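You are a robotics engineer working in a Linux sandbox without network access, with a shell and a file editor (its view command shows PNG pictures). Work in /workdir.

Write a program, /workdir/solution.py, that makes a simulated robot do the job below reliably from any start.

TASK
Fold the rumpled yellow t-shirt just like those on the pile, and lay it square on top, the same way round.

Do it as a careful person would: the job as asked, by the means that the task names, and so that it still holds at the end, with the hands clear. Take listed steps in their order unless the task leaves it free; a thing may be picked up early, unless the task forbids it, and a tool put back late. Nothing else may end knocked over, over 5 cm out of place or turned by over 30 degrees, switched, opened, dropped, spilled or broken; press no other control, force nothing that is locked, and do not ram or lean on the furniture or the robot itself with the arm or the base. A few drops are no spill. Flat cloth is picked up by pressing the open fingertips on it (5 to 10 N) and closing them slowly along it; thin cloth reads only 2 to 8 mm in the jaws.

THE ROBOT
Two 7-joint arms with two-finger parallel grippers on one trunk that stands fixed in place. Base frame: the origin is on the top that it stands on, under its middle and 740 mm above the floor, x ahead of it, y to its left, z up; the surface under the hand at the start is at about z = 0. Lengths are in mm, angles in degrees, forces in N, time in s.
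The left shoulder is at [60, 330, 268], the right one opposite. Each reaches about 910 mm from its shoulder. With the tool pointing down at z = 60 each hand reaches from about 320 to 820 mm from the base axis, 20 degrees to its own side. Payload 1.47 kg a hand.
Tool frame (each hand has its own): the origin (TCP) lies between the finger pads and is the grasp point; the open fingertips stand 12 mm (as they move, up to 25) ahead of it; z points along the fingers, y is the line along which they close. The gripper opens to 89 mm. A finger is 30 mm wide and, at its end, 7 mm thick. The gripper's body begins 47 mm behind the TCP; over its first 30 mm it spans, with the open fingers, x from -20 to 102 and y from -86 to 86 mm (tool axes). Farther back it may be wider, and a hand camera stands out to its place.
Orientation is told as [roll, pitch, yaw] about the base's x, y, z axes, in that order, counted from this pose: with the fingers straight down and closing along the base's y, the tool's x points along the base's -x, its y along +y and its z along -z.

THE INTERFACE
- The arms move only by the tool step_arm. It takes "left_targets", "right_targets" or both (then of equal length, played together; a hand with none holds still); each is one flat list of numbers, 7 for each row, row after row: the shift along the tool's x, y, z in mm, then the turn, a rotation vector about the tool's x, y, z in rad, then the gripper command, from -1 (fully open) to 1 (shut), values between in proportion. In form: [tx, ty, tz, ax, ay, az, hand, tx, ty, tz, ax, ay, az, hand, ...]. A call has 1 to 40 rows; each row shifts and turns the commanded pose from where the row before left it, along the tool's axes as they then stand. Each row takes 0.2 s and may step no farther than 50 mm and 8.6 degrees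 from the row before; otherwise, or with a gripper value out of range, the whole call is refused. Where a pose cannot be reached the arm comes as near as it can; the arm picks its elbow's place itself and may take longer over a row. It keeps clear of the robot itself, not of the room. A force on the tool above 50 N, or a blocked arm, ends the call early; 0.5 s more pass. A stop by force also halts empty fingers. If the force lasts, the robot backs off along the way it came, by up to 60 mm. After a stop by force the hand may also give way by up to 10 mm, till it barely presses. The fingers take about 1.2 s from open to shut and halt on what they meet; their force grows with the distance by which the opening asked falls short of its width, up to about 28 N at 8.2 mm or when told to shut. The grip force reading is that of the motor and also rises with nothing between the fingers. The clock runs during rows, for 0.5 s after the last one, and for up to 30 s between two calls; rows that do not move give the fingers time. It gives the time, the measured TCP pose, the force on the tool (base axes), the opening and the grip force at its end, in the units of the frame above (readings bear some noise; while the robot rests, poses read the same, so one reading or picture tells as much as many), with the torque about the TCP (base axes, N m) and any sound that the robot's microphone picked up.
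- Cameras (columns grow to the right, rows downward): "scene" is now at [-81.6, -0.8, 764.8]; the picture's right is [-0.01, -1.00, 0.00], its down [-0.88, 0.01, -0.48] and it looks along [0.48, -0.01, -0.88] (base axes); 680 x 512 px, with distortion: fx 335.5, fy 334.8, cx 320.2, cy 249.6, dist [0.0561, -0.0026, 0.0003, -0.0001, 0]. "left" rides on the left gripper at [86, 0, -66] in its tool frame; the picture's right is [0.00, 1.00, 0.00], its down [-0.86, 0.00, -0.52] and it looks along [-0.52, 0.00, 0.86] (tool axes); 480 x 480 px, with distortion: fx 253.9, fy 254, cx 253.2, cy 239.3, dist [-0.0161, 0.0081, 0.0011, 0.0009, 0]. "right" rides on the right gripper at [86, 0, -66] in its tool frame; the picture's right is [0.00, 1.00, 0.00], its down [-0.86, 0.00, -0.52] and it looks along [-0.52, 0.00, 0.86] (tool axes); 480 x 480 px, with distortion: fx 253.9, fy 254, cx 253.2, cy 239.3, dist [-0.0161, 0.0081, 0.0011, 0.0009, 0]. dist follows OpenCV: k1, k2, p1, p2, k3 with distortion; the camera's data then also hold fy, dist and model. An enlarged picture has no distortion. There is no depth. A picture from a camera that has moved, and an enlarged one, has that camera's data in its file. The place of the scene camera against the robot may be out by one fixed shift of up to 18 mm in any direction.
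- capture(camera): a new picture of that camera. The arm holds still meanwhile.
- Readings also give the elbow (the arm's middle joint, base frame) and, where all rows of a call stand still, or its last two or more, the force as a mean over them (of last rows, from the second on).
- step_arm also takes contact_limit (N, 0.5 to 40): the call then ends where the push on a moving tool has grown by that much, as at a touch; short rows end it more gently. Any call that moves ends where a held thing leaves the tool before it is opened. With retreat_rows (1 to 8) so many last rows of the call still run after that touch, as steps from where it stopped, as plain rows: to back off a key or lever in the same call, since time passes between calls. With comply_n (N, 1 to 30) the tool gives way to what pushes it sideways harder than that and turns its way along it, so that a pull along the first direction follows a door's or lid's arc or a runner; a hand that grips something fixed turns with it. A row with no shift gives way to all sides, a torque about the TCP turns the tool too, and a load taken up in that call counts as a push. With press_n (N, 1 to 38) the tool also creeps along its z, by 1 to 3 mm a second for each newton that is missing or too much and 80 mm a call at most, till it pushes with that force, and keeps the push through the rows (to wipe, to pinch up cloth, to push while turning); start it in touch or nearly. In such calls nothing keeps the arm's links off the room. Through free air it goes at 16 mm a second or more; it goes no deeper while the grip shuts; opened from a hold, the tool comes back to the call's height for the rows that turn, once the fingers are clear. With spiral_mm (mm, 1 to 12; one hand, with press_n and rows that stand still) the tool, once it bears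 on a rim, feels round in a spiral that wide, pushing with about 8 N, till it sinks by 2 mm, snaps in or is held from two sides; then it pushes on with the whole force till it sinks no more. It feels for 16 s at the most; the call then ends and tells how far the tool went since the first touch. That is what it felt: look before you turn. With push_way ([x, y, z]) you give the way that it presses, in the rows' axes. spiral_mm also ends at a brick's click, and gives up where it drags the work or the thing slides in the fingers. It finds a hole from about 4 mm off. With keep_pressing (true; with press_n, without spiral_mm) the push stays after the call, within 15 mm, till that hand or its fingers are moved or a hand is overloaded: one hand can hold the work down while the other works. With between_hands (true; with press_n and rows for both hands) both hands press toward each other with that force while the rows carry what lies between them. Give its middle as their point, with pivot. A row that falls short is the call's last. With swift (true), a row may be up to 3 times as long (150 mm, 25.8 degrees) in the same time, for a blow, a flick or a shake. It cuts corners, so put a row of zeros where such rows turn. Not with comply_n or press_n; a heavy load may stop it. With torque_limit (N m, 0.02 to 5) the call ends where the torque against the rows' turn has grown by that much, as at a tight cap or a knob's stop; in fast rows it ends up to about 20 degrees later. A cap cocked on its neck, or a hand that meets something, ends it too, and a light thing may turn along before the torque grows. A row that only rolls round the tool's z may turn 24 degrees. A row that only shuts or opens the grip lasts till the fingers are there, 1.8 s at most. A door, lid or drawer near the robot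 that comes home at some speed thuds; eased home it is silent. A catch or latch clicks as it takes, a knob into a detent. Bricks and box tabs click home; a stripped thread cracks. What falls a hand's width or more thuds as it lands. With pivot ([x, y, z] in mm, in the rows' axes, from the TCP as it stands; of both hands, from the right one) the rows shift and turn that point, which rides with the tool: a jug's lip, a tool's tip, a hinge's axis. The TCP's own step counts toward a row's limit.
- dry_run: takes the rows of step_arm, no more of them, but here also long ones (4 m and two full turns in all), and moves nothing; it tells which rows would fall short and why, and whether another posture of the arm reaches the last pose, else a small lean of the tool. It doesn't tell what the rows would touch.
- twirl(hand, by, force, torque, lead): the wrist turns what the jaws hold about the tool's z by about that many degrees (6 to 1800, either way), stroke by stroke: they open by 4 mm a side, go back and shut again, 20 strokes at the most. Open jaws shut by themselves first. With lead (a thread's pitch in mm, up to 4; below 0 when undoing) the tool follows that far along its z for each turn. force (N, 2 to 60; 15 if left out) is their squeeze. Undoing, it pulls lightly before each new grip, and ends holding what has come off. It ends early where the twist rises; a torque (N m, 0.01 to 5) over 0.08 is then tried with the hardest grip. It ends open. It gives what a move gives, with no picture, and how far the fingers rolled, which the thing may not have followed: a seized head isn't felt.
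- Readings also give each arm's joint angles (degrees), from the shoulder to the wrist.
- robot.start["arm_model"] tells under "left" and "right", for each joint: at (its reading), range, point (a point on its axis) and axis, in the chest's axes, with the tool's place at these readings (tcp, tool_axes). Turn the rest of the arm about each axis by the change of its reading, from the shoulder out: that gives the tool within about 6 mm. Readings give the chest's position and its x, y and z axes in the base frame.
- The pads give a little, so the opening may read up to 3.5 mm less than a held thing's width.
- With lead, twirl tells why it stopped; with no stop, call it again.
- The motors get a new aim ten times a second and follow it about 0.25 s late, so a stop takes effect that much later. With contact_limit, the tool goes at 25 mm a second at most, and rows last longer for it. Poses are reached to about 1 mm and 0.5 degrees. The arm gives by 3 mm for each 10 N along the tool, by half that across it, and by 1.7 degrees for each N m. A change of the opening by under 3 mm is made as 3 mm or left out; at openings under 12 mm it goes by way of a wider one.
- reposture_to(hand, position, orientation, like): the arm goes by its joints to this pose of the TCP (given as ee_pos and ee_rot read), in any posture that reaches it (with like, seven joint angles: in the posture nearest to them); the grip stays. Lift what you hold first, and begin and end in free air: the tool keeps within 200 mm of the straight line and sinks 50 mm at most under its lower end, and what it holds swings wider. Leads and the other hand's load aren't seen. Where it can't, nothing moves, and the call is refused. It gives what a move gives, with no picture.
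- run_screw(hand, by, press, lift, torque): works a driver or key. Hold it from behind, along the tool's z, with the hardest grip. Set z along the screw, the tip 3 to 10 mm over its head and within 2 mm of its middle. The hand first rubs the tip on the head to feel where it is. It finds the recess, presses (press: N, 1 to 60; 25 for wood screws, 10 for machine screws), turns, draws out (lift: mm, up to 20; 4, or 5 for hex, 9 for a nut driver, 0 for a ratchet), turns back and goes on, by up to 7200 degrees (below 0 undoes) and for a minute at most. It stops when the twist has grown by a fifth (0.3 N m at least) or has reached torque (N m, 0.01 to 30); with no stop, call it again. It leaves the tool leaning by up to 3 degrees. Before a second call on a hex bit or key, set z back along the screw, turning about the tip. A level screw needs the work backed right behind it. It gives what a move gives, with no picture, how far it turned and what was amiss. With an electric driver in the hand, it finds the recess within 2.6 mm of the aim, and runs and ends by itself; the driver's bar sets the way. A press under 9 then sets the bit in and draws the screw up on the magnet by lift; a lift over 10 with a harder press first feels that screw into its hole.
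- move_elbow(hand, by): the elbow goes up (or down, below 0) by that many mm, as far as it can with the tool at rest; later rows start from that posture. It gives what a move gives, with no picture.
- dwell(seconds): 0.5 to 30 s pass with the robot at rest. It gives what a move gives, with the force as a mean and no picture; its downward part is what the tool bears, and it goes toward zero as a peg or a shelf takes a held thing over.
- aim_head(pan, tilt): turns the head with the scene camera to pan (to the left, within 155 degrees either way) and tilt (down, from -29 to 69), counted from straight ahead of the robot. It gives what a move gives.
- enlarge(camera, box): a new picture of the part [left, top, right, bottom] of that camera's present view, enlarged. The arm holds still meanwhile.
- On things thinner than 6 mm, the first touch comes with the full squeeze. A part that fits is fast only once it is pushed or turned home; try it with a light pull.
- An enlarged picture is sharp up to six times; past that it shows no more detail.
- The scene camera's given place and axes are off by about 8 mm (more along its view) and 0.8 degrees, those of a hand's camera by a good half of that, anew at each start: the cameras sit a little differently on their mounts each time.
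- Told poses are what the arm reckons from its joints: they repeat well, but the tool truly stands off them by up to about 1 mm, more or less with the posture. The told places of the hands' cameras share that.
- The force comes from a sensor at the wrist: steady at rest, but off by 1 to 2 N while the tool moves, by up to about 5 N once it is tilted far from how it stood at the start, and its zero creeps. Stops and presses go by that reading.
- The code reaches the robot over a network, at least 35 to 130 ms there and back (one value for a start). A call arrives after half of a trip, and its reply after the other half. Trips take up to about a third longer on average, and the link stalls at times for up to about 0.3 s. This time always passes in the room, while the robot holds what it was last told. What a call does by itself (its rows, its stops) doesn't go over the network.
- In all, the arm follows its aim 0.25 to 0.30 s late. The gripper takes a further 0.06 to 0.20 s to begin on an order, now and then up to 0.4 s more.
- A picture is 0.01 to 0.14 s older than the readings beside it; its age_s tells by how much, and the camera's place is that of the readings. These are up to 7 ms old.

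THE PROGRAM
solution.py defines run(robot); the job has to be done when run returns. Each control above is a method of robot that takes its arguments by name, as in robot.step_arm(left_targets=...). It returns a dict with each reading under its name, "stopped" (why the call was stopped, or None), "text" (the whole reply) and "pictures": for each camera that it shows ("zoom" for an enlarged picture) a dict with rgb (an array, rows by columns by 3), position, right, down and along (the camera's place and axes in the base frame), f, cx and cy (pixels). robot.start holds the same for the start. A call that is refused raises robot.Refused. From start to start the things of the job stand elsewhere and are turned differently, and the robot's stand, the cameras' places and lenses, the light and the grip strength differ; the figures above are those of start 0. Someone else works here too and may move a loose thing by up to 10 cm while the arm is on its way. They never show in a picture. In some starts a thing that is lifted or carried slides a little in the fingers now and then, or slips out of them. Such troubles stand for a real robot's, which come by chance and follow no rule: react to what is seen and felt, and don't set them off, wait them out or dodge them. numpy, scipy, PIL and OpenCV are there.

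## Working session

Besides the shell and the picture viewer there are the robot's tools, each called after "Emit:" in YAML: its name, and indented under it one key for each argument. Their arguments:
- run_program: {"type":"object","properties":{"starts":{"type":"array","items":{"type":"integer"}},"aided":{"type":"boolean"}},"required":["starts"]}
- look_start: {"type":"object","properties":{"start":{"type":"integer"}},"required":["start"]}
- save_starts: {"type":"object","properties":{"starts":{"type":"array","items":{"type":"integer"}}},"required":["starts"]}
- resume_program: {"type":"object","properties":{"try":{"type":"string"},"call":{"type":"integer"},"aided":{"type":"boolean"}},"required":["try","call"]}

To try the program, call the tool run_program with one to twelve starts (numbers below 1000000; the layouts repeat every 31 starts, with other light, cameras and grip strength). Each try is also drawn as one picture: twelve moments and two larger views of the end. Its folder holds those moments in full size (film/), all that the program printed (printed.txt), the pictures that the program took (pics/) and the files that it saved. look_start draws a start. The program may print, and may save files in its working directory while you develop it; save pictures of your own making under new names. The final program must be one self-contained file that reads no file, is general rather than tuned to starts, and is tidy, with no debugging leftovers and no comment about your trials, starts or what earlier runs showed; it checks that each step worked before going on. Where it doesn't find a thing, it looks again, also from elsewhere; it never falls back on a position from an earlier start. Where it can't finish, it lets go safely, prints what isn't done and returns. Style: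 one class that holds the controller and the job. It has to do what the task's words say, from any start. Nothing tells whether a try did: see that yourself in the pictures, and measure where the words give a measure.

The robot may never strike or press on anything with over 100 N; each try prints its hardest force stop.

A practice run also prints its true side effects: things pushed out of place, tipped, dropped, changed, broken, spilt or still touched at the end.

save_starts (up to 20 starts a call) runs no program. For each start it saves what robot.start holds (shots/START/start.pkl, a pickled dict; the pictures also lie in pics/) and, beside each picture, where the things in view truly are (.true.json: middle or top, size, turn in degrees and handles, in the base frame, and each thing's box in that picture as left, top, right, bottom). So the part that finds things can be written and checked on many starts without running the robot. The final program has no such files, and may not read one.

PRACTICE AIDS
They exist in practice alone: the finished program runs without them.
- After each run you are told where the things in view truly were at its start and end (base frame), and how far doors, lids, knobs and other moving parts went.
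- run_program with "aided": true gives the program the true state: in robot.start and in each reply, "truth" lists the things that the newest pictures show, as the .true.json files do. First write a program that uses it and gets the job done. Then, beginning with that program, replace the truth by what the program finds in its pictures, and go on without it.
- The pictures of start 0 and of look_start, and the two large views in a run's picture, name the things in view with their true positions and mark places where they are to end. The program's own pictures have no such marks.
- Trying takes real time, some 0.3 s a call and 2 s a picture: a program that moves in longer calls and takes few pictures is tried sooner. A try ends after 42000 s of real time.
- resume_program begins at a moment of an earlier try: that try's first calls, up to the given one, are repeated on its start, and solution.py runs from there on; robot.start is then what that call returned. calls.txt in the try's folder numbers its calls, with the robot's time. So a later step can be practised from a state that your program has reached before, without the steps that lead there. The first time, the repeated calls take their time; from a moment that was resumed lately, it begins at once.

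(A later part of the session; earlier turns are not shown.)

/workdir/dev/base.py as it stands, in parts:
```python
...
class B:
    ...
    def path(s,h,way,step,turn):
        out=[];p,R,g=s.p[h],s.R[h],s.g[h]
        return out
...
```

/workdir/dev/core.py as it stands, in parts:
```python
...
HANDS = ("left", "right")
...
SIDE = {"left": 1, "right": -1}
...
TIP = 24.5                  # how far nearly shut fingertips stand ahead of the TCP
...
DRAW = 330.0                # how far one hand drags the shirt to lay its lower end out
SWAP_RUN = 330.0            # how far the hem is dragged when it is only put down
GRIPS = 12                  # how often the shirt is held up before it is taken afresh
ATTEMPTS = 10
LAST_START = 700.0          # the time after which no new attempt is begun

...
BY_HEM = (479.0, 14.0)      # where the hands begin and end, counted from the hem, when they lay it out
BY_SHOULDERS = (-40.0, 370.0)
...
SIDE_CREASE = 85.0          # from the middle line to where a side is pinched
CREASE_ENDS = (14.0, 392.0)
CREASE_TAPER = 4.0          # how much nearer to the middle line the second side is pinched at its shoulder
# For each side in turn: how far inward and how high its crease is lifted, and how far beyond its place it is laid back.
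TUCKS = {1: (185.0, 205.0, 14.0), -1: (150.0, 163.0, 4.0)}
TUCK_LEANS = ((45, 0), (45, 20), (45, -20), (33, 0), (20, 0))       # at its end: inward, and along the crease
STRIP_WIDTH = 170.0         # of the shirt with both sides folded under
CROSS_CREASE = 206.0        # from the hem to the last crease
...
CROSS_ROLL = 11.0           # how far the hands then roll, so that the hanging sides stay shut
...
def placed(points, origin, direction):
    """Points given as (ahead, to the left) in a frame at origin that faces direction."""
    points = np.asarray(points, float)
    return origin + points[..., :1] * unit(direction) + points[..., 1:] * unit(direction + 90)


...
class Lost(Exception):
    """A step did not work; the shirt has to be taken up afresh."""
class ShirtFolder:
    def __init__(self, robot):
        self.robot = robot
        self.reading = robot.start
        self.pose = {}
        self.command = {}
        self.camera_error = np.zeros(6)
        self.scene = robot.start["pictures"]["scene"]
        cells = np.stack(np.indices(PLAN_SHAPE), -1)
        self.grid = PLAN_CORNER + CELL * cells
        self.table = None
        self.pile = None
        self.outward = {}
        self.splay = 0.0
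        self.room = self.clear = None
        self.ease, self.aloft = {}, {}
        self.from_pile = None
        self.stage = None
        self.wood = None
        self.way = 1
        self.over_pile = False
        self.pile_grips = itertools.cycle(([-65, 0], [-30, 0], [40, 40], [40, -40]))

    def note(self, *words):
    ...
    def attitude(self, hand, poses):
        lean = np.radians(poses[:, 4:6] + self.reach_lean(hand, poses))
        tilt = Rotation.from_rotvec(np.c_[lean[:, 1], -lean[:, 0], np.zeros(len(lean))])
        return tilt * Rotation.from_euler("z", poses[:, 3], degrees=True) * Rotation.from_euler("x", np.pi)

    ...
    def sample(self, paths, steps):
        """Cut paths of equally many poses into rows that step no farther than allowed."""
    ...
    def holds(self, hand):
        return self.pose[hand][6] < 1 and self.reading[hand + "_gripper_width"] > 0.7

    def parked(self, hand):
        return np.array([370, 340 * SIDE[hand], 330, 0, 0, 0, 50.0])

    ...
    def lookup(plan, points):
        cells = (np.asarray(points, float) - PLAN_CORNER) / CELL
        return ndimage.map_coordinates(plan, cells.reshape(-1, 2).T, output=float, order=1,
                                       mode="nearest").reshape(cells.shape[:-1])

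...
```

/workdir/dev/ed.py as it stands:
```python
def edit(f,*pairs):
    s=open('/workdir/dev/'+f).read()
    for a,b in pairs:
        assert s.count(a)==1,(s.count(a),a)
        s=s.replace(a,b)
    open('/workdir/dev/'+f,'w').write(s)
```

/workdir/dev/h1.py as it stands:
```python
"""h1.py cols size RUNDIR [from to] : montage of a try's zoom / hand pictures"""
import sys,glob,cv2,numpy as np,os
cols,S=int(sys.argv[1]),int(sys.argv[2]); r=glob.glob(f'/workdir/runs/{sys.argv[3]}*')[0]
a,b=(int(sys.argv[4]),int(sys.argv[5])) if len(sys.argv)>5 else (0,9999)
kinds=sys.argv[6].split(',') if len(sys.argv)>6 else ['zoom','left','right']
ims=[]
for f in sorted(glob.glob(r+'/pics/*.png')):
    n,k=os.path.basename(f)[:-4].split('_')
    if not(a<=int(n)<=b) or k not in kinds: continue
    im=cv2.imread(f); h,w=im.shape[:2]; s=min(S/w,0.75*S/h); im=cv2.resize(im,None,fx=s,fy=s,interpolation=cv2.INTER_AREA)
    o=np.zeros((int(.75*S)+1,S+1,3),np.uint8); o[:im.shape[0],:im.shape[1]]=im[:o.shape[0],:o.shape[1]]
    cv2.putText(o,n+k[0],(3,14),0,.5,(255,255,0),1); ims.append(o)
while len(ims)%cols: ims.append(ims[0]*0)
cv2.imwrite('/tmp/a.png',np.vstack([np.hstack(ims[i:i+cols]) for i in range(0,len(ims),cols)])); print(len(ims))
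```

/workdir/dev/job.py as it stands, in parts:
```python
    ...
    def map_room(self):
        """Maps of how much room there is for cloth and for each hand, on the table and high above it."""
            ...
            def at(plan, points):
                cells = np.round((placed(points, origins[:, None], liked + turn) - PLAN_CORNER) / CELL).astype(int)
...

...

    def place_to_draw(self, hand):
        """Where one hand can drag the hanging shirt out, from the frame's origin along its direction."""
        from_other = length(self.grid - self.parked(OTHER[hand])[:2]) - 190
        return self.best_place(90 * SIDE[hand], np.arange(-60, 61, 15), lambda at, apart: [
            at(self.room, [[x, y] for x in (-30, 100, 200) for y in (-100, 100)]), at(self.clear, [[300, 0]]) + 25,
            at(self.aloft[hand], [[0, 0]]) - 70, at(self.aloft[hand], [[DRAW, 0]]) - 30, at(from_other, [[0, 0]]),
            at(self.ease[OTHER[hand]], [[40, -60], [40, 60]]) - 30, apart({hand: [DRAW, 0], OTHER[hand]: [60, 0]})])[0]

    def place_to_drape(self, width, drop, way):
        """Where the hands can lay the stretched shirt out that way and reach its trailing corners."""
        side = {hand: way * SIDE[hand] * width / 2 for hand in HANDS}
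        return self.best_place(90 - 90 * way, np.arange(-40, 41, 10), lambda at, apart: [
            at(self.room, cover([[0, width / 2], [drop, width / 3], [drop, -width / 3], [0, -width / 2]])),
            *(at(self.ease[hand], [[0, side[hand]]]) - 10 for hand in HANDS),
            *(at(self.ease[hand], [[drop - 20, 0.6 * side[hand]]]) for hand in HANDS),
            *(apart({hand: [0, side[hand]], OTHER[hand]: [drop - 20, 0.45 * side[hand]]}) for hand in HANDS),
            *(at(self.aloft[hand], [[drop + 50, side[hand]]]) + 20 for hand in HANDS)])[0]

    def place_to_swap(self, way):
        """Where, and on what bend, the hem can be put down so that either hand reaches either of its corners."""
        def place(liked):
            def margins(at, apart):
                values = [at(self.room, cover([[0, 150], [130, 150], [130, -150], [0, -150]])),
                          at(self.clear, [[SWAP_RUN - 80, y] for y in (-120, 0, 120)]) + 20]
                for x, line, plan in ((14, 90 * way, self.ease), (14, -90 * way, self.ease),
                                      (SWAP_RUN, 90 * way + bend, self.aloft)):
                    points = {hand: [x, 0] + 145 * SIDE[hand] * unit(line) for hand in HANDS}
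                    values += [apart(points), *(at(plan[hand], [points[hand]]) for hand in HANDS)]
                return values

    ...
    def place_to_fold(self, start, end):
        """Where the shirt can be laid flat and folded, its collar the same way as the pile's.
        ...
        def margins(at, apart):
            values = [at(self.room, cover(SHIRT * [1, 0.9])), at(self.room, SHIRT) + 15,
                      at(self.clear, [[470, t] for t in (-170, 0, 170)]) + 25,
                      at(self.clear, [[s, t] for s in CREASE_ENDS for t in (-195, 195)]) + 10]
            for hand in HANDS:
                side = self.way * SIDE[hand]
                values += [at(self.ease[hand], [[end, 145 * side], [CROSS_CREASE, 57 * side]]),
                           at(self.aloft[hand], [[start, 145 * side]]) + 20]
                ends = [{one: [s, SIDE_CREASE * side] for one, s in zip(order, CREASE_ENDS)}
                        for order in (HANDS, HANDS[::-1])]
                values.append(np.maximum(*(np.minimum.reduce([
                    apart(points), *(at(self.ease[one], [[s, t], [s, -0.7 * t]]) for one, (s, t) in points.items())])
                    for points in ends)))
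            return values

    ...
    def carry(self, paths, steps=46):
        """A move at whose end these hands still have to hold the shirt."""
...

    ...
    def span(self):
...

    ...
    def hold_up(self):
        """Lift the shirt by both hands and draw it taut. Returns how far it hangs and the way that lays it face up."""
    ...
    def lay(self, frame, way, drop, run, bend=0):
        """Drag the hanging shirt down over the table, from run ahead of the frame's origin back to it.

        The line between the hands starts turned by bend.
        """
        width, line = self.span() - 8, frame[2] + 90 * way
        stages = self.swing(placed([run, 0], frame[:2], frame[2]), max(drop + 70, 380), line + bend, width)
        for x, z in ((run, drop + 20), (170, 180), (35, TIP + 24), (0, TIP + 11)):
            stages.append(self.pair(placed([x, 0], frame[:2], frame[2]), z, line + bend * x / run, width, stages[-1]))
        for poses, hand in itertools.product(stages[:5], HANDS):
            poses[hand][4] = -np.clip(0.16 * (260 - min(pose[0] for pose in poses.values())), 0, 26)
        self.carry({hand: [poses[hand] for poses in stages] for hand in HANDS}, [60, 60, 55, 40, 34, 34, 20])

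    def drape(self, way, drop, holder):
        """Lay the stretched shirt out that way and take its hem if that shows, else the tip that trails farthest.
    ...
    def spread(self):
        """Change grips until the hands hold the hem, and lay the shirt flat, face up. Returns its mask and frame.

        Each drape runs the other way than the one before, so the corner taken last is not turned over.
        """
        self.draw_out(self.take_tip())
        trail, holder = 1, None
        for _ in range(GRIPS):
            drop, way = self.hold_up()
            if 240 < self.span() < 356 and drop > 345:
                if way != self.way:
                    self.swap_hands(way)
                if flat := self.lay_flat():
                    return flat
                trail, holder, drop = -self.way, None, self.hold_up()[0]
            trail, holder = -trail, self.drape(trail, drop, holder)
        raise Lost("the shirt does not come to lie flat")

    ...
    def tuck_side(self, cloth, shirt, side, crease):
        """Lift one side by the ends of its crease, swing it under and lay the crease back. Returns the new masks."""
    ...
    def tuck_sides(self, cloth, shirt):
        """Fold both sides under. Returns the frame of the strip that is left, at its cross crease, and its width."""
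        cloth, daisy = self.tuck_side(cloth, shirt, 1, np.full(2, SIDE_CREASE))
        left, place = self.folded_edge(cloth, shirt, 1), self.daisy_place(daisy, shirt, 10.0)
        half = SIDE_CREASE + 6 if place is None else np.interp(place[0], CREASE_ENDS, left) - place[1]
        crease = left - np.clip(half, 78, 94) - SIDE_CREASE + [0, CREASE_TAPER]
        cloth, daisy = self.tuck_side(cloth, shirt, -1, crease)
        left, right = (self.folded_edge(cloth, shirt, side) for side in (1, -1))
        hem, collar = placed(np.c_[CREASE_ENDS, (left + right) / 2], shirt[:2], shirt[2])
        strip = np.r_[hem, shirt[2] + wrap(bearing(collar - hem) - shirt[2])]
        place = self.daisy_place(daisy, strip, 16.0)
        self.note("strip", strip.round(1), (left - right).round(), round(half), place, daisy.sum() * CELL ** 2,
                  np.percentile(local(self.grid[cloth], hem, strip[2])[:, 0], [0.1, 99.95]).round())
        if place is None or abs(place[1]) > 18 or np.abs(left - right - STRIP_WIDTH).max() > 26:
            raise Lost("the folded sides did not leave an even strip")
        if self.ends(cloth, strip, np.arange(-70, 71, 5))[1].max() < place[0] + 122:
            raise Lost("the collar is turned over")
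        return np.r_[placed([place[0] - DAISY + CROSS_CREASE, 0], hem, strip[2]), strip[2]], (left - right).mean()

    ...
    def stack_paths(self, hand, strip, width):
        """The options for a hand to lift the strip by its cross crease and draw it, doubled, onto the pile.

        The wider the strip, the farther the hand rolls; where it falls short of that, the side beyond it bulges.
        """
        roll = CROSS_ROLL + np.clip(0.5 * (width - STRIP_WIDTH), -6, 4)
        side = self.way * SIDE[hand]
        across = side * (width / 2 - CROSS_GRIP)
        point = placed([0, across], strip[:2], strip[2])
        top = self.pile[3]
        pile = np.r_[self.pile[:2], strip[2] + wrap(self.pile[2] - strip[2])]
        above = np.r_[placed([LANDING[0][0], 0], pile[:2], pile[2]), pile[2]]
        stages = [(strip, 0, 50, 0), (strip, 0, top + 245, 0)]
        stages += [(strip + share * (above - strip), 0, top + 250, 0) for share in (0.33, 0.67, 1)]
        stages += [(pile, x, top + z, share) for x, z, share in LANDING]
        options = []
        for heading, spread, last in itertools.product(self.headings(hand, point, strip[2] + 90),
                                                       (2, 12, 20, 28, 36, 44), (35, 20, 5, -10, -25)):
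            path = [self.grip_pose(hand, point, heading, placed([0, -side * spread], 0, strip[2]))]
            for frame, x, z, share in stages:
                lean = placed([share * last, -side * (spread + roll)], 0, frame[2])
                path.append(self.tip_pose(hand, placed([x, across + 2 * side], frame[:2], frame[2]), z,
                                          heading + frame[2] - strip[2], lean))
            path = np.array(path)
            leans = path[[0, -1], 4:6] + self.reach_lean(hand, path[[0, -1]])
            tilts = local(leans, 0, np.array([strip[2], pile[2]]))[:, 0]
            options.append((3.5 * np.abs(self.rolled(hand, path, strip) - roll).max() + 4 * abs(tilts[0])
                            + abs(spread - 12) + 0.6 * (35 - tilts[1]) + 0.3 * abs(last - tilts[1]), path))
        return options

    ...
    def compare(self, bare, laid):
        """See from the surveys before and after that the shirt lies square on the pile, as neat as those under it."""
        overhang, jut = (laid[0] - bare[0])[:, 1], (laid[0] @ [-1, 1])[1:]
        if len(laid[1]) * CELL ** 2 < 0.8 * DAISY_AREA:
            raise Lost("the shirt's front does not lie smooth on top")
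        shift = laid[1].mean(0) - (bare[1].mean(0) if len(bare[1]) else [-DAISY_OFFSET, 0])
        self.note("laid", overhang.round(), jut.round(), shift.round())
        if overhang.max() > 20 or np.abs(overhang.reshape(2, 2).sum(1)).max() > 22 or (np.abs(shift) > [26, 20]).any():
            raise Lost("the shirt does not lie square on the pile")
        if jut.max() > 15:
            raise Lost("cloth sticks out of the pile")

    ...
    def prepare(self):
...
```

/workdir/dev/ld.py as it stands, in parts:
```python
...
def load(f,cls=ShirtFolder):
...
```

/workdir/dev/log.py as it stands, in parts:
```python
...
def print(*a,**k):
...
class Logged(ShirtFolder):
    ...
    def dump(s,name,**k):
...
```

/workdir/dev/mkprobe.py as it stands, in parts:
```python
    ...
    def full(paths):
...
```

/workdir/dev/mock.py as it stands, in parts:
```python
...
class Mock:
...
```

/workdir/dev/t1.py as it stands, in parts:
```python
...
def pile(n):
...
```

```bash
cd /workdir/dev; cat > k2.py <<'E'
"""planning only: how near do the hands come to the pile in lays"""
import sys,pickle,os,numpy as np,mock
exec(open('core.py').read()+open('job.py').read())
def make(k):
    f=f'/tmp/k2_{k}.pkl'
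    m=mock.Mock(k); s=ShirtFolder(m)
    if not os.path.exists(f):
        s.prepare(); pickle.dump((s.table,s.pile,s.camera_error,s.scene,s.wood),open(f,'wb'))
    s.table,s.pile,s.camera_error,s.scene,s.wood=pickle.load(open(f,'rb'))
    for h in HANDS: s.pose[h]=s.parked(h)
    s.map_room(); return s
def gap(s,rows):
    g=1e9
    for h,P in rows.items():
        for p in P[P[:,2]<200]:
            F=s.attitude(h,p[None])[0].as_matrix()
            pts=p[:3]+np.array([[x,y,z] for x in(-15,15) for y in(-8,8) for z in(TIP,0)]+[[x,y,-47] for x in(-20,30) for y in(-86,86)]+[[102,0,-47]])@F.T
            g=min(g,np.maximum(s.lookup(s.from_pile,pts[:,:2]),pts[:,2]-62).min())
    return round(g)
if __name__=='__main__':
  for k in map(int,sys.argv[1:]):
    s=make(k); out=[]; C=[]
    s.note=lambda *w:C.append(w) if w[0]=='place' else 0
    def lay(f,way,drop,run,w,bend=0):
        s.splay=0; s.outward={h:90*SIDE[h] for h in HANDS}
        for h in HANDS: s.pose[h]=np.r_[placed([200,SIDE[h]*w/2],s.stage[:2],s.stage[2]),520,0,0,0,0]
        s.span=lambda:w; R=[]
        s.carry=lambda p,st:R.append(gap(s,s.sample({h:np.array(v) for h,v in p.items()},st)))
        s.lay(f,way,drop,run,bend); return R[0]
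    for way in(1,-1):
        o=[]
        for w,d in((300,330),(340,400),(440,280),(440,400),(500,240),(500,330)):
            f=s.place_to_drape(w,d-30,way); o.append(lay(f,way,d,d+40,w))
        out.append(o)
    o=[]
    for (a,b),w in((BY_HEM,300),(BY_SHOULDERS,255)):
        f=s.place_to_fold(a,b); ah=1 if a>b else -1
        o.append(lay(np.r_[placed([b,0],f[:2],f[2]),f[2]+90-90*ah],ah*s.way,450,abs(a-b),w))
    f,b=s.place_to_swap(-s.way); o.append(lay(np.r_[placed([14,0],f[:2],f[2]),f[2]],-s.way,450,SWAP_RUN,300,b))
    print(k,s.way,out,o,flush=True)
E
(python3 k2.py $(seq 0 15) > /tmp/k2a & python3 k2.py $(seq 16 30) > /tmp/k2b; wait); cat /tmp/k2a /tmp/k2b
```

```text
0 1 [[34, 33, 27, 32, 53, 30], [94, 102, 72, 94, 72, 72]] [21, 178, 53]
1 1 [[57, 77, 106, 45, 86, 121], [21, 21, 27, 28, 20, 13]] [94, 72, 47]
2 1 [[27, 27, 25, 55, 27, 27], [57, 64, 65, 72, 72, 56]] [20, 94, 52]
3 1 [[27, 27, 25, 27, 30, 30], [39, 84, 29, 72, 37, 55]] [26, 82, 169]
4 1 [[29, 20, 25, 29, 49, 27], [87, 79, 72, 81, 72, 72]] [21, 55, 29]
5 1 [[33, 22, 27, 20, 25, 29], [58, 78, 34, 84, 42, 67]] [20, 103, 139]
6 1 [[77, 55, 43, 10, 31, 91], [20, 27, 28, 0, 18, 28]] [22, 139, 86]
7 1 [[27, 23, 25, 21, 24, 27], [77, 78, 50, 72, 50, 50]] [21, 159, 56]
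8 -1 [[131, 112, 62, 62, 31, 31], [146, 165, 109, 143, 81, 106]] [179, 155, 107]
9 1 [[67, 49, 27, 27, 21, 21], [30, 55, 39, 50, 28, 43]] [67, 68, 188]
10 -1 [[143, 99, 121, 77, 108, 143], [20, 18, 39, 20, 43, 20]] [23, 94, 59]
11 -1 [[75, 55, 31, 31, 32, 32], [100, 121, 75, 109, 49, 77]] [143, 98, 89]
12 1 [[33, 25, 33, 23, 87, 27], [55, 84, 88, 94, 82, 75]] [23, 117, 131]
13 1 [[45, 25, 28, 27, 28, 27], [99, 121, 67, 121, 44, 91]] [45, 141, 200]
14 1 [[34, 11, 27, 171, 25, 34], [31, 27, 27, 17, 22, 21]] [21, 55, 57]
15 -1 [[85, 65, 27, 21, 28, 27], [117, 121, 73, 93, 45, 68]] [143, 120, 87]
16 1 [[111, 91, 43, 43, 27, 27], [121, 115, 66, 99, 43, 77]] [111, 146, 259]
17 -1 [[77, 55, 27, 27, 22, 22], [34, 55, 50, 50, 32, 49]] [70, 77, 233]
18 1 [[34, 27, 29, 174, 27, 27], [34, 56, 42, 66, 29, 49]] [51, 65, 150]
19 1 [[31, 128, 27, 77, 24, 20], [55, 94, 30, 21, 26, 33]] [77, 135, 20]
20 1 [[46, 31, 27, 34, 27, 34], [55, 75, 27, 56, 34, 36]] [34, 92, 160]
21 1 [[34, 35, 34, 83, 24, 32], [33, 38, 34, 25, 28, 24]] [26, 48, 62]
22 1 [[25, 27, 27, 23, 27, 27], [55, 87, 50, 75, 72, 72]] [20, 87, 141]
23 -1 [[21, 21, 23, 23, 24, 24], [50, 78, 50, 94, 74, 72]] [21, 77, 86]
24 1 [[61, 41, 27, 29, 28, 28], [99, 103, 54, 90, 27, 77]] [62, 131, 211]
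25 1 [[22, 23, 20, 20, 20, 20], [50, 72, 72, 72, 72, 71]] [20, 72, 76]
26 1 [[156, 136, 87, 301, 55, 57], [156, 141, 99, 121, 77, 99]] [215, 179, 309]
27 1 [[31, 34, 27, 27, 27, 27], [61, 28, 28, 26, 39, 28]] [21, 34, 20]
28 1 [[28, 25, 27, 27, 34, 34], [34, 50, 40, 50, 30, 37]] [25, 73, 135]
29 1 [[27, 34, 34, 25, 27, 27], [47, 50, 33, 18, 21, 30]] [93, 50, 23]
30 1 [[35, 27, 25, 25, 27, 21], [34, 61, 40, 58, 28, 50]] [45, 70, 159]
```

```bash
cd /workdir/dev; md5sum ../solution.py final_v10.py; cp core.py core_v10.py; cp job.py job_v10.py
python3 - <<'E'
import glob,re,numpy as np
for f in sorted(glob.glob('../runs/0[12]*/log.txt')):
    P=[[float(x) for x in re.findall(r'-?\d+\.?\d*',l)[:4]] for l in open(f) if l.startswith('pile [')]
    P=np.array([p for p in P if len(p)==4 and p[3]>0.6])
    if len(P)>1:
        d=np.hypot(*(P[:,:2]-P[0,:2]).T)
        if d.max()>22: print(f[8:20],d.round().astype(int).tolist())
E
```

```text
46bdfeb0545865c56a386e00dca87a71  ../solution.py
46bdfeb0545865c56a386e00dca87a71  final_v10.py
022_start318 [0, 3, 0, 0, 0, 0, 0, 3, 25, 25, 22, 0, 2]
022_start332 [0, 2, 0, 0, 0, 1, 0, 2, 31, 31, 31, 1, 3]
```

```bash
cd /workdir; python3 dev/h1.py 8 225 025_start376 14 400; cp /tmp/a.png /tmp/b.png; python3 dev/h1.py 8 225 025_start382 14 400
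```

```text
64
64
```

View /tmp/b.png

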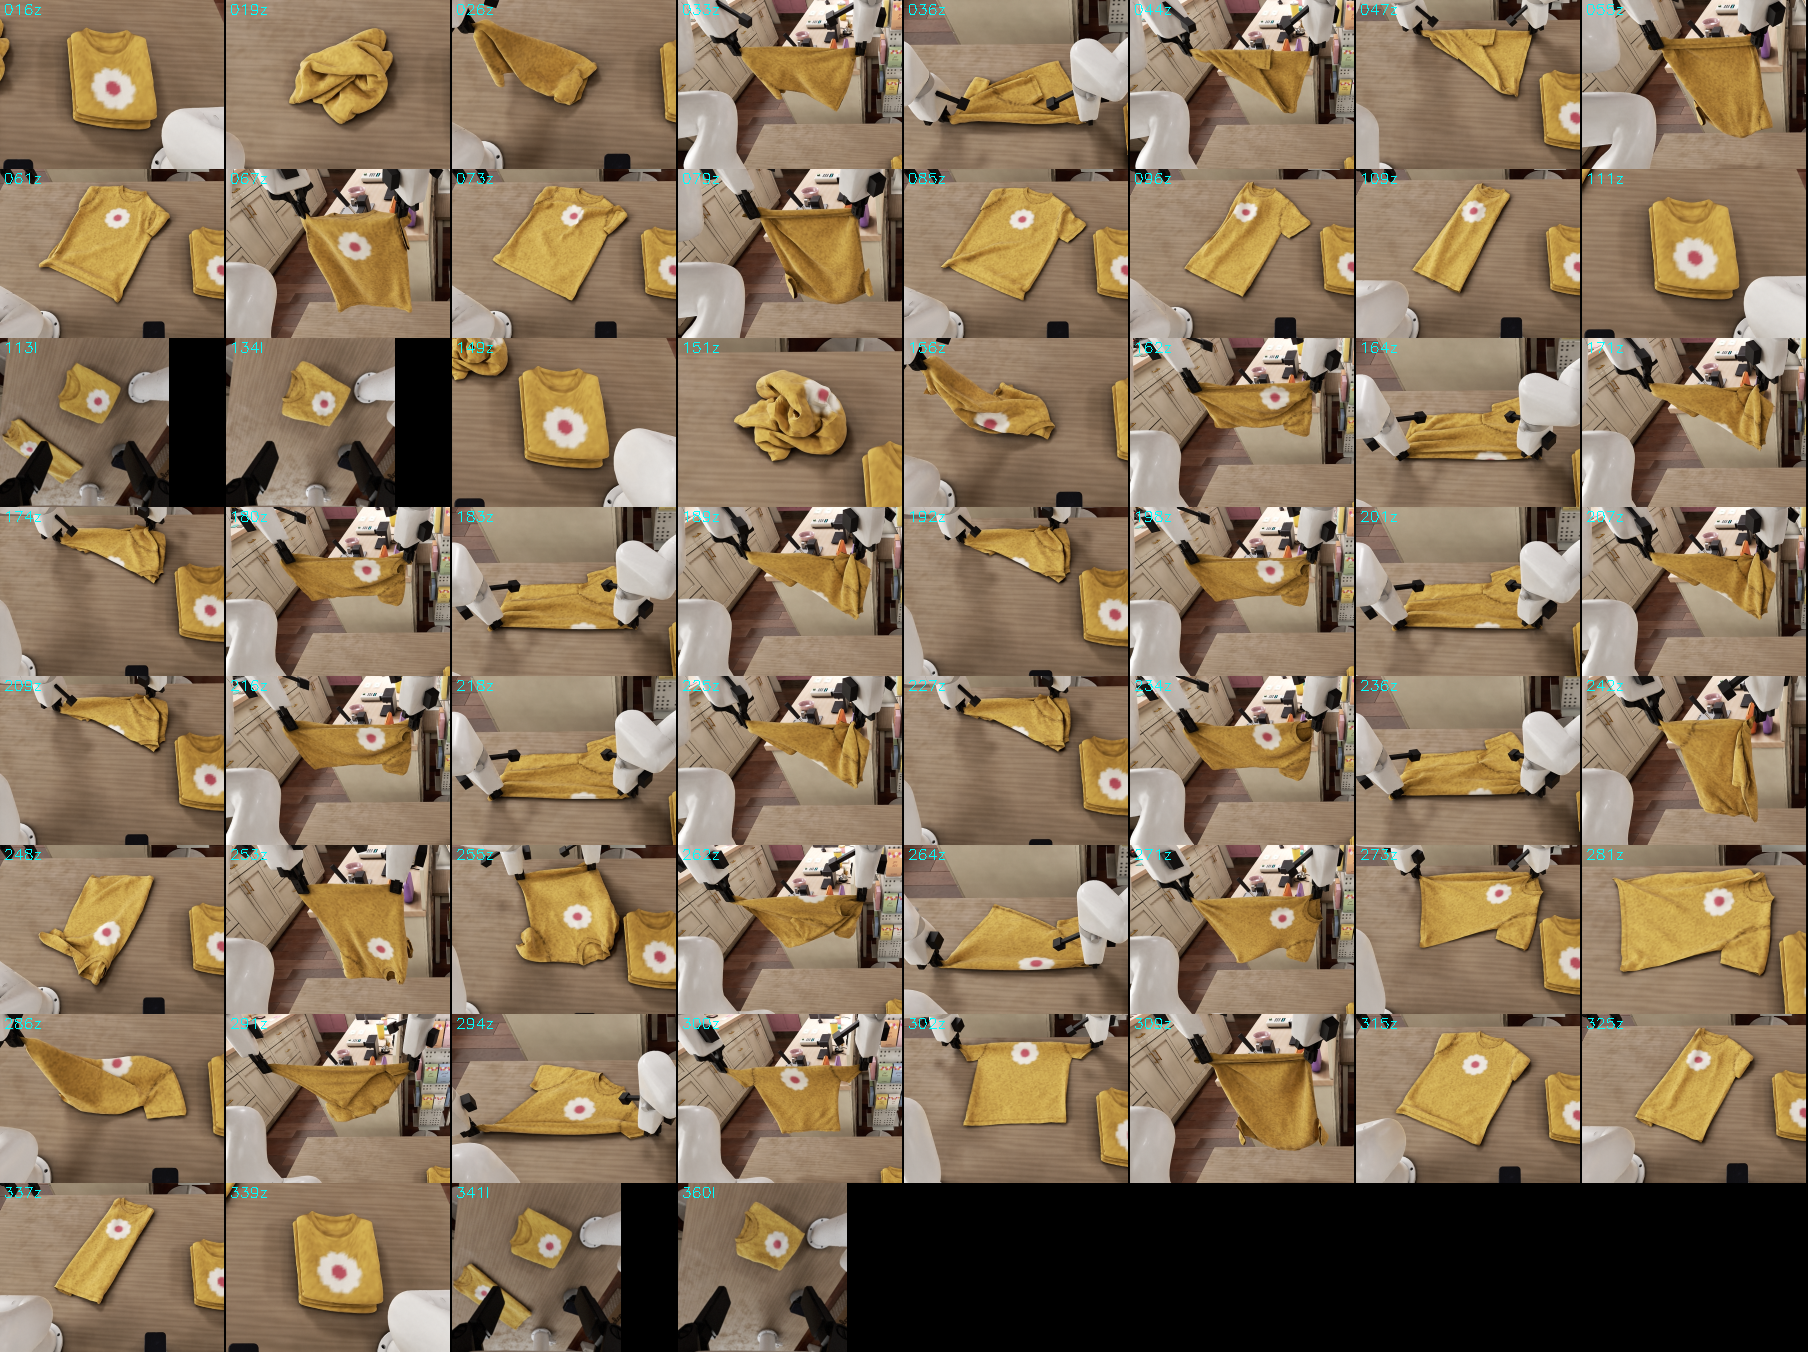

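View /tmp/a.png

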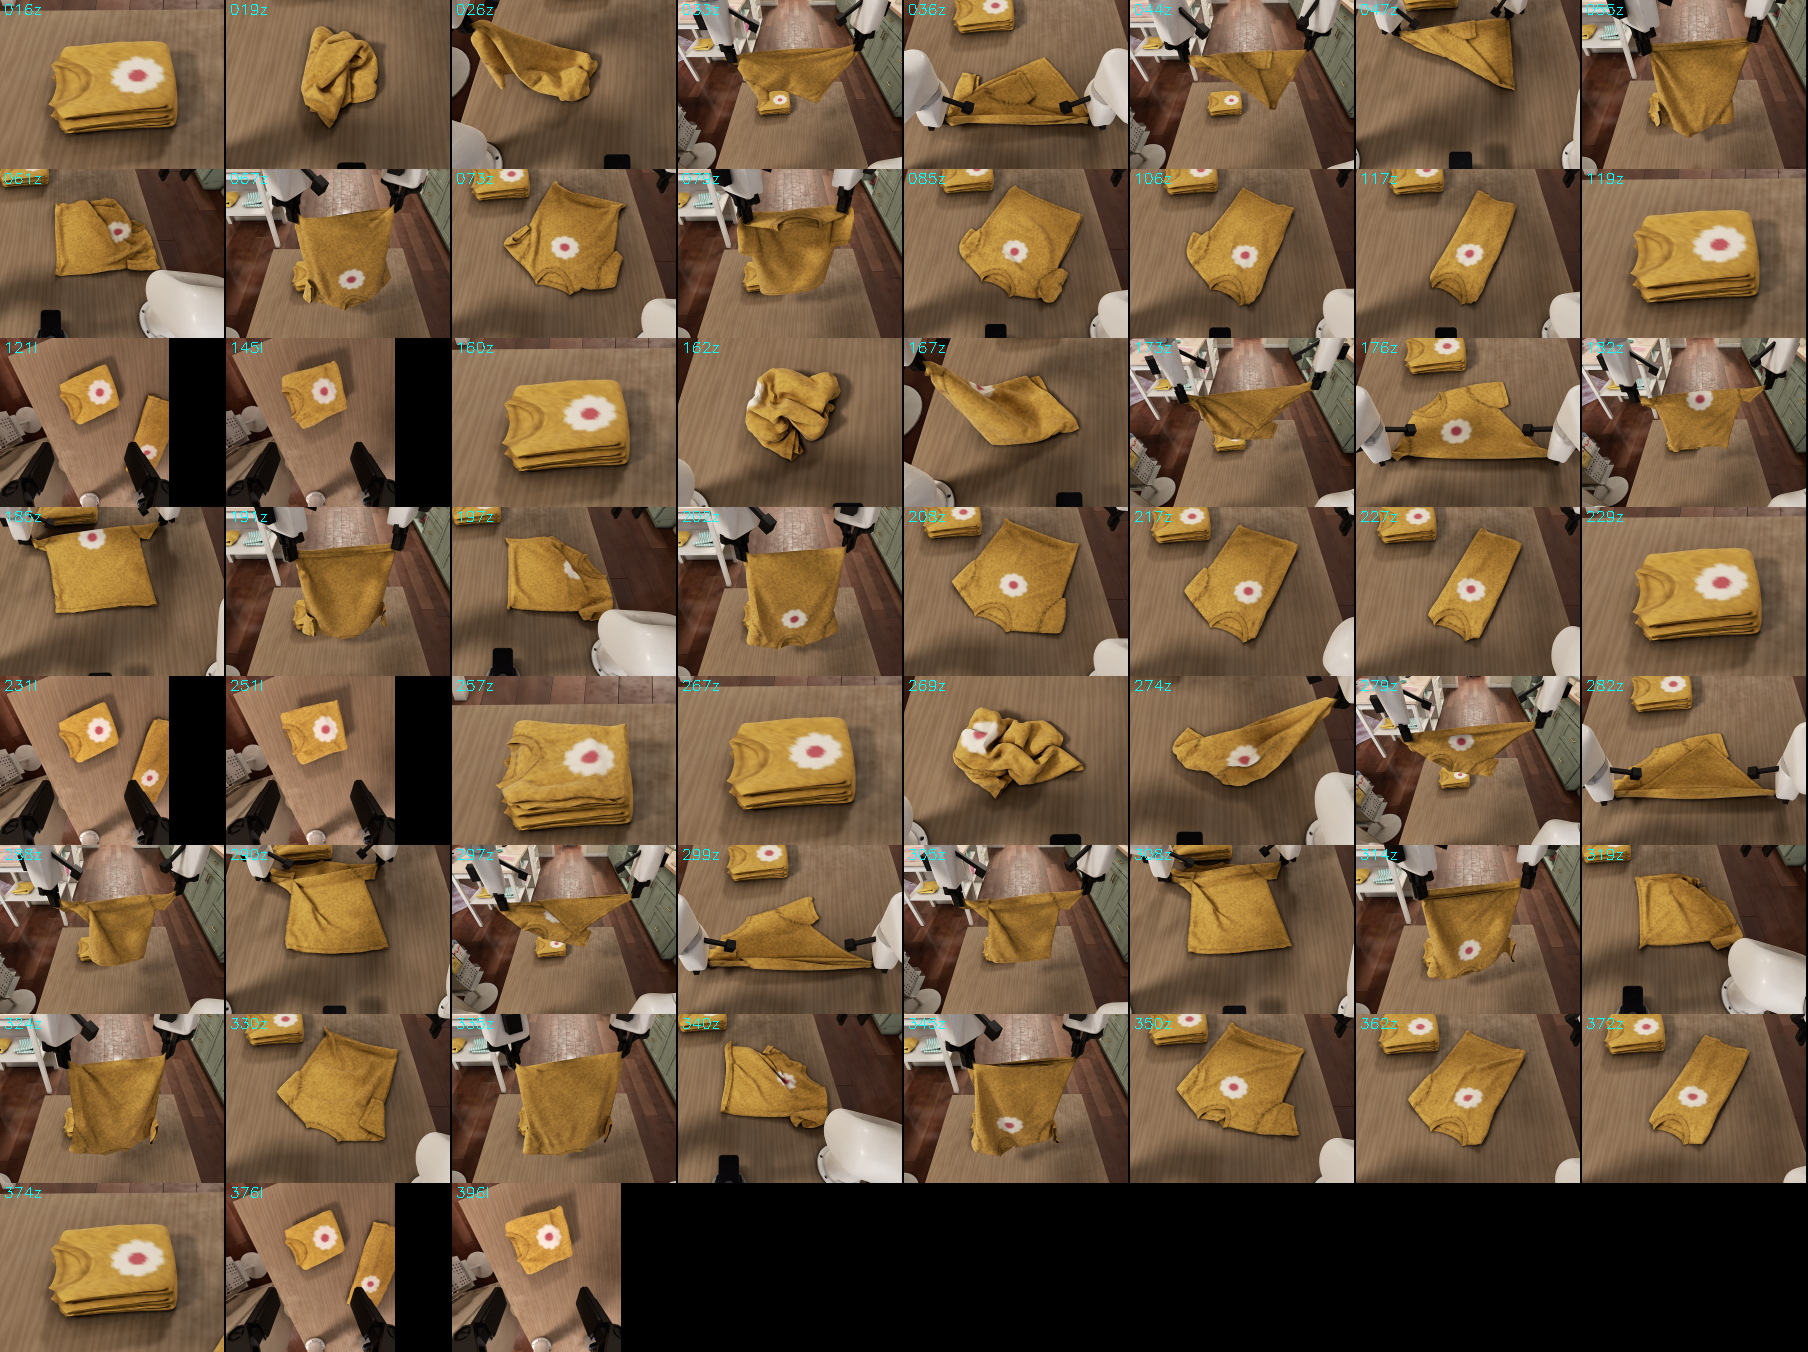

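```bash
cd /workdir/dev; python3 - <<'E'
import glob,re,numpy as np
n=0
for f in sorted(glob.glob('../runs/01[5-9]*/log.txt')+glob.glob('../runs/02*/log.txt')):
    H=[];s='';hit=False
    for l in open(f):
        if l.startswith('hanging'):
            h=np.array(l.split()[1:3],float); hem=240<h[0]<356 and h[1]>345
            rep=len(H)>1 and not hem and np.abs(h-H[-2]).max()<14; hit|=rep
            H.append(h); s+=f" {h[0]:.0f}/{h[1]:.0f}{'*' if rep else ''}"
        if l.startswith('Starting'): H=[]; s+=' |'
        if l.startswith('flat'): s+=' F'
    n+=1
    if hit: print(f[8:20],s)
print(n)
E
```

```text
92
```

```bash
cd /workdir/dev; cat > e34.py <<'E'
from ed import edit
edit('core.py',
("LAST_START = 700.0          #","LAST_START = 950.0          #"),
("CREASE_TAPER = 4.0          # how much nearer to the middle line the second side is pinched at its shoulder\n",
 "SECOND_CREASE = (7.0, 5.0)  # how much nearer to the middle line the second side is pinched, at each of those ends\n"),
("STRIP_WIDTH = 170.0 ","STRIP_WIDTH = 166.0 "),
("SWAP_RUN = 330.0 ","TOUCHDOWN = ((170, 180), (90, 102), (35, 48), (0, 35))     # the hands' last way in laying cloth out: ahead, and up\nSWAP_RUN = 330.0 "),
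("        self.over_pile = False\n","        self.over_pile = False\n        self.narrowing = 0.0\n"))
edit('job.py',
('''    def place_to_draw(self, hand):
''','''    def past_pile(self, at, end, ahead, aside):
        """The margin, weighted heavily, by which a hand passes the pile as it touches down at end from ahead."""
        return 45 + 4 * (at(self.from_pile, [[end + ahead * x, aside] for x, _ in TOUCHDOWN[1:]]) - 50)

    def place_to_draw(self, hand):
'''),
('''            *(at(self.ease[hand], [[0, side[hand]]]) - 10 for hand in HANDS),
''','''            *(at(self.ease[hand], [[0, side[hand]]]) - 10 for hand in HANDS),
            *(self.past_pile(at, 0, 1, side[hand]) for hand in HANDS),
'''),
('''                          at(self.clear, [[SWAP_RUN - 80, y] for y in (-120, 0, 120)]) + 20]
''','''                          at(self.clear, [[SWAP_RUN - 80, y] for y in (-120, 0, 120)]) + 20,
                          self.past_pile(at, 14, 1, 145), self.past_pile(at, 14, 1, -145)]
'''),
('''                           at(self.aloft[hand], [[start, 145 * side]]) + 20]
''','''                           at(self.aloft[hand], [[start, 145 * side]]) + 20,
                           self.past_pile(at, end, np.sign(start - end), 145 * side)]
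'''),
('''        The line between the hands starts turned by bend.
''','''        The line between the hands starts turned by bend. A hand that comes near the pile stays above it.
'''),
('''        for x, z in ((run, drop + 20), (170, 180), (35, TIP + 24), (0, TIP + 11)):
''','''        for x, z in ((run, drop + 20), *TOUCHDOWN):
'''),
('''        self.carry({hand: [poses[hand] for poses in stages] for hand in HANDS}, [60, 60, 55, 40, 34, 34, 20])
''','''        for poses, hand in itertools.product(stages, HANDS):
            if self.lookup(self.from_pile, poses[hand][:2]) < 36:
                poses[hand][2] = max(poses[hand][2], self.pile[3] + TIP + 25)
        self.carry({hand: [poses[hand] for poses in stages] for hand in HANDS}, [60, 60, 55, 40, 34, 38, 39, 20])
'''),
('''        trail, holder = 1, None
        for _ in range(GRIPS):
            drop, way = self.hold_up()
''','''        trail, holder, holds = 1, None, []
        for _ in range(GRIPS):
            drop, way = self.hold_up()
            holds.append((self.span(), drop))
'''),
('''            trail, holder = -trail, self.drape(trail, drop, holder)
''','''            elif len(holds) > 3 and np.abs(np.subtract(holds[-2:], holds[-4:-2])).max() < 25:
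                raise Lost("the same grips keep coming back")
            trail, holder = -trail, self.drape(trail, drop, holder)
'''),
('''        cloth, daisy = self.tuck_side(cloth, shirt, 1, np.full(2, SIDE_CREASE))
''','''        aside = SIDE_CREASE - self.narrowing / 2
        cloth, daisy = self.tuck_side(cloth, shirt, 1, np.full(2, aside))
'''),
('''        half = SIDE_CREASE + 6 if place is None else''','''        half = aside + 6 if place is None else'''),
('''        crease = left - np.clip(half, 78, 94) - SIDE_CREASE + [0, CREASE_TAPER]
''','''        crease = left - np.clip(half, aside - 7, aside + 9) - aside + SECOND_CREASE
'''),
('''np.abs(left - right - STRIP_WIDTH).max() > 26:''','''np.abs(left - right + self.narrowing - STRIP_WIDTH).max() > 28:'''),
('''        roll = CROSS_ROLL + np.clip(0.5 * (width - STRIP_WIDTH), -6, 4)
''','''        roll = CROSS_ROLL + np.clip(0.5 * (width + self.narrowing - STRIP_WIDTH), -6, 4)
'''),
('''        """See from the surveys before and after that the shirt lies square on the pile, as neat as those under it."""
''','''        """See from the surveys before and after that the shirt lies square on the pile, as neat as those under it.

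        If it has come out wide, any further fold is made narrower.
        """
'''),
('''        if overhang.max() > 20 or''','''        self.narrowing = np.clip(self.narrowing + 0.4 * (overhang[2:].sum() - 6), 0, 10)
        if overhang.max() > 20 or'''))
E
python3 e34.py; sed -i 's/for w,d in((300,330),(340,400),(440,280),(440,400),(500,240),(500,330))/for w,d in((300,450),(335,450),(340,400),(440,280),(440,400),(500,240),(500,330))/' k2.py
(python3 k2.py $(seq 0 15) > /tmp/k2a & python3 k2.py $(seq 16 30) > /tmp/k2b; wait); cat /tmp/k2a /tmp/k2b | tr -d ' ' | paste - - 
```

```text
01[[20,137,33,27,32,53,30],[113,113,113,68,94,68,69]][20,178,53]	11[[106,87,81,113,45,87,115],[20,27,20,26,26,20,52]][87,75,47]
21[[27,122,27,26,59,26,26],[94,81,68,68,73,68,63]][20,94,52]	31[[26,30,27,25,26,30,30],[96,89,85,42,68,42,62]][26,87,169]
41[[109,114,20,25,29,49,27],[81,75,82,76,85,68,68]][20,57,29]	51[[31,33,22,27,20,25,29],[95,96,87,33,87,42,68]][20,109,139]
61[[87,56,59,43,32,42,87],[20,20,27,28,20,20,33]][22,140,86]	71[[25,26,23,25,21,24,27],[87,79,84,56,68,46,53]][20,162,56]
8-1[[131,114,112,62,62,31,31],[179,176,165,113,139,87,111]][179,155,106]	91[[65,51,49,26,26,21,21],[60,69,60,42,54,42,42]][65,65,188]
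10-1[[106,113,105,119,77,113,139],[16,13,20,39,20,43,20]][23,92,59]	11-1[[76,58,55,31,31,32,32],[139,139,125,73,113,49,79]][139,98,87]
121[[33,27,25,33,23,87,27],[94,96,87,92,94,86,79]][23,113,131]	131[[45,29,25,28,27,28,27],[139,139,116,64,113,44,87]][45,139,200]
141[[37,23,35,27,172,25,33],[33,33,26,26,27,22,26]][20,56,57]	15-1[[85,82,65,27,21,28,27],[139,124,118,72,87,45,65]][144,120,87]
161[[111,94,91,43,43,27,27],[135,117,113,63,103,43,87]][111,146,259]	17-1[[77,60,60,26,26,22,22],[67,68,60,42,50,42,42]][66,84,233]
181[[53,38,26,29,175,26,27],[76,68,60,42,68,39,42]][51,60,150]	191[[87,130,128,27,77,24,20],[44,40,94,38,68,34,42]][78,139,20]
201[[46,32,31,27,21,27,33],[87,87,73,26,60,33,36]][33,87,160]	211[[39,33,36,33,83,37,37],[33,60,38,42,42,36,33]][26,48,62]
221[[20,27,26,26,23,26,26],[94,92,90,48,78,68,68]][20,87,141]	23-1[[21,23,21,23,23,24,24],[82,79,82,52,94,78,75]][26,83,86]
241[[61,44,41,27,29,28,28],[122,113,106,54,87,26,72]][62,133,211]	251[[23,22,23,20,20,20,20],[88,71,73,68,70,67,68]][20,67,76]
261[[161,144,137,86,301,59,60],[165,147,139,100,113,79,103]][215,180,309]	271[[66,60,33,26,26,26,26],[53,41,37,36,28,41,41]][24,33,20]
281[[28,26,25,26,26,33,33],[47,42,46,42,46,40,42]][25,69,135]	291[[95,94,33,33,25,26,26],[42,70,52,36,25,33,35]][88,50,23]
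301[[35,26,26,25,25,26,21],[66,68,62,42,65,37,52]][45,66,159]	
```

```bash
cd /workdir/dev; cat > e35.py <<'E'
from ed import edit
edit('core.py',("TOUCHDOWN = ((170, 180), (90, 102), (35, 48), (0, 35))     # the hands' last way in laying cloth out: ahead, and up\n",
"TOUCHDOWN = ((170, 180), (80, 92), (35, 48.5), (0, 35.5))   # the hands' last way in laying cloth out: ahead, and up\n"))
edit('job.py',("[60, 60, 55, 40, 34, 38, 39, 20]","[60, 60, 55, 40, 34, 34, 34, 20]"))
E
python3 e35.py; cd ..; python3 - <<'E'
import cv2,numpy as np,glob
o=[]
for s in (379,375,381):
    f=cv2.imread(f'runs/025_start{s}/film.png'); h=cv2.imread(sorted(x for x in glob.glob(f'runs/025_start{s}/pics/*.png') if 'left' in x or 'right' in x)[-1])
    e=cv2.imread(sorted(glob.glob(f'runs/025_start{s}/film/*.png'))[-1]); print(e.shape)
    hsv=cv2.cvtColor(e,cv2.COLOR_BGR2HSV); m=((hsv[...,0]>17)&(hsv[...,0]<32)&(hsv[...,1]>150)).astype('u1'); n,l,st,c=cv2.connectedComponentsWithStats(m); x,y=c[1+st[1:,4].argmax()].astype(int)
    o.append(np.vstack([cv2.resize(e[y-75:y+75,x-75:x+75],(520,520),interpolation=cv2.INTER_CUBIC),cv2.resize(h[100:370,120:390],(520,520),interpolation=cv2.INTER_CUBIC)]))
cv2.imwrite('/tmp/a.png',np.hstack(o))
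E
```

```text
(400, 640, 3)
(400, 640, 3)
(400, 640, 3)
```

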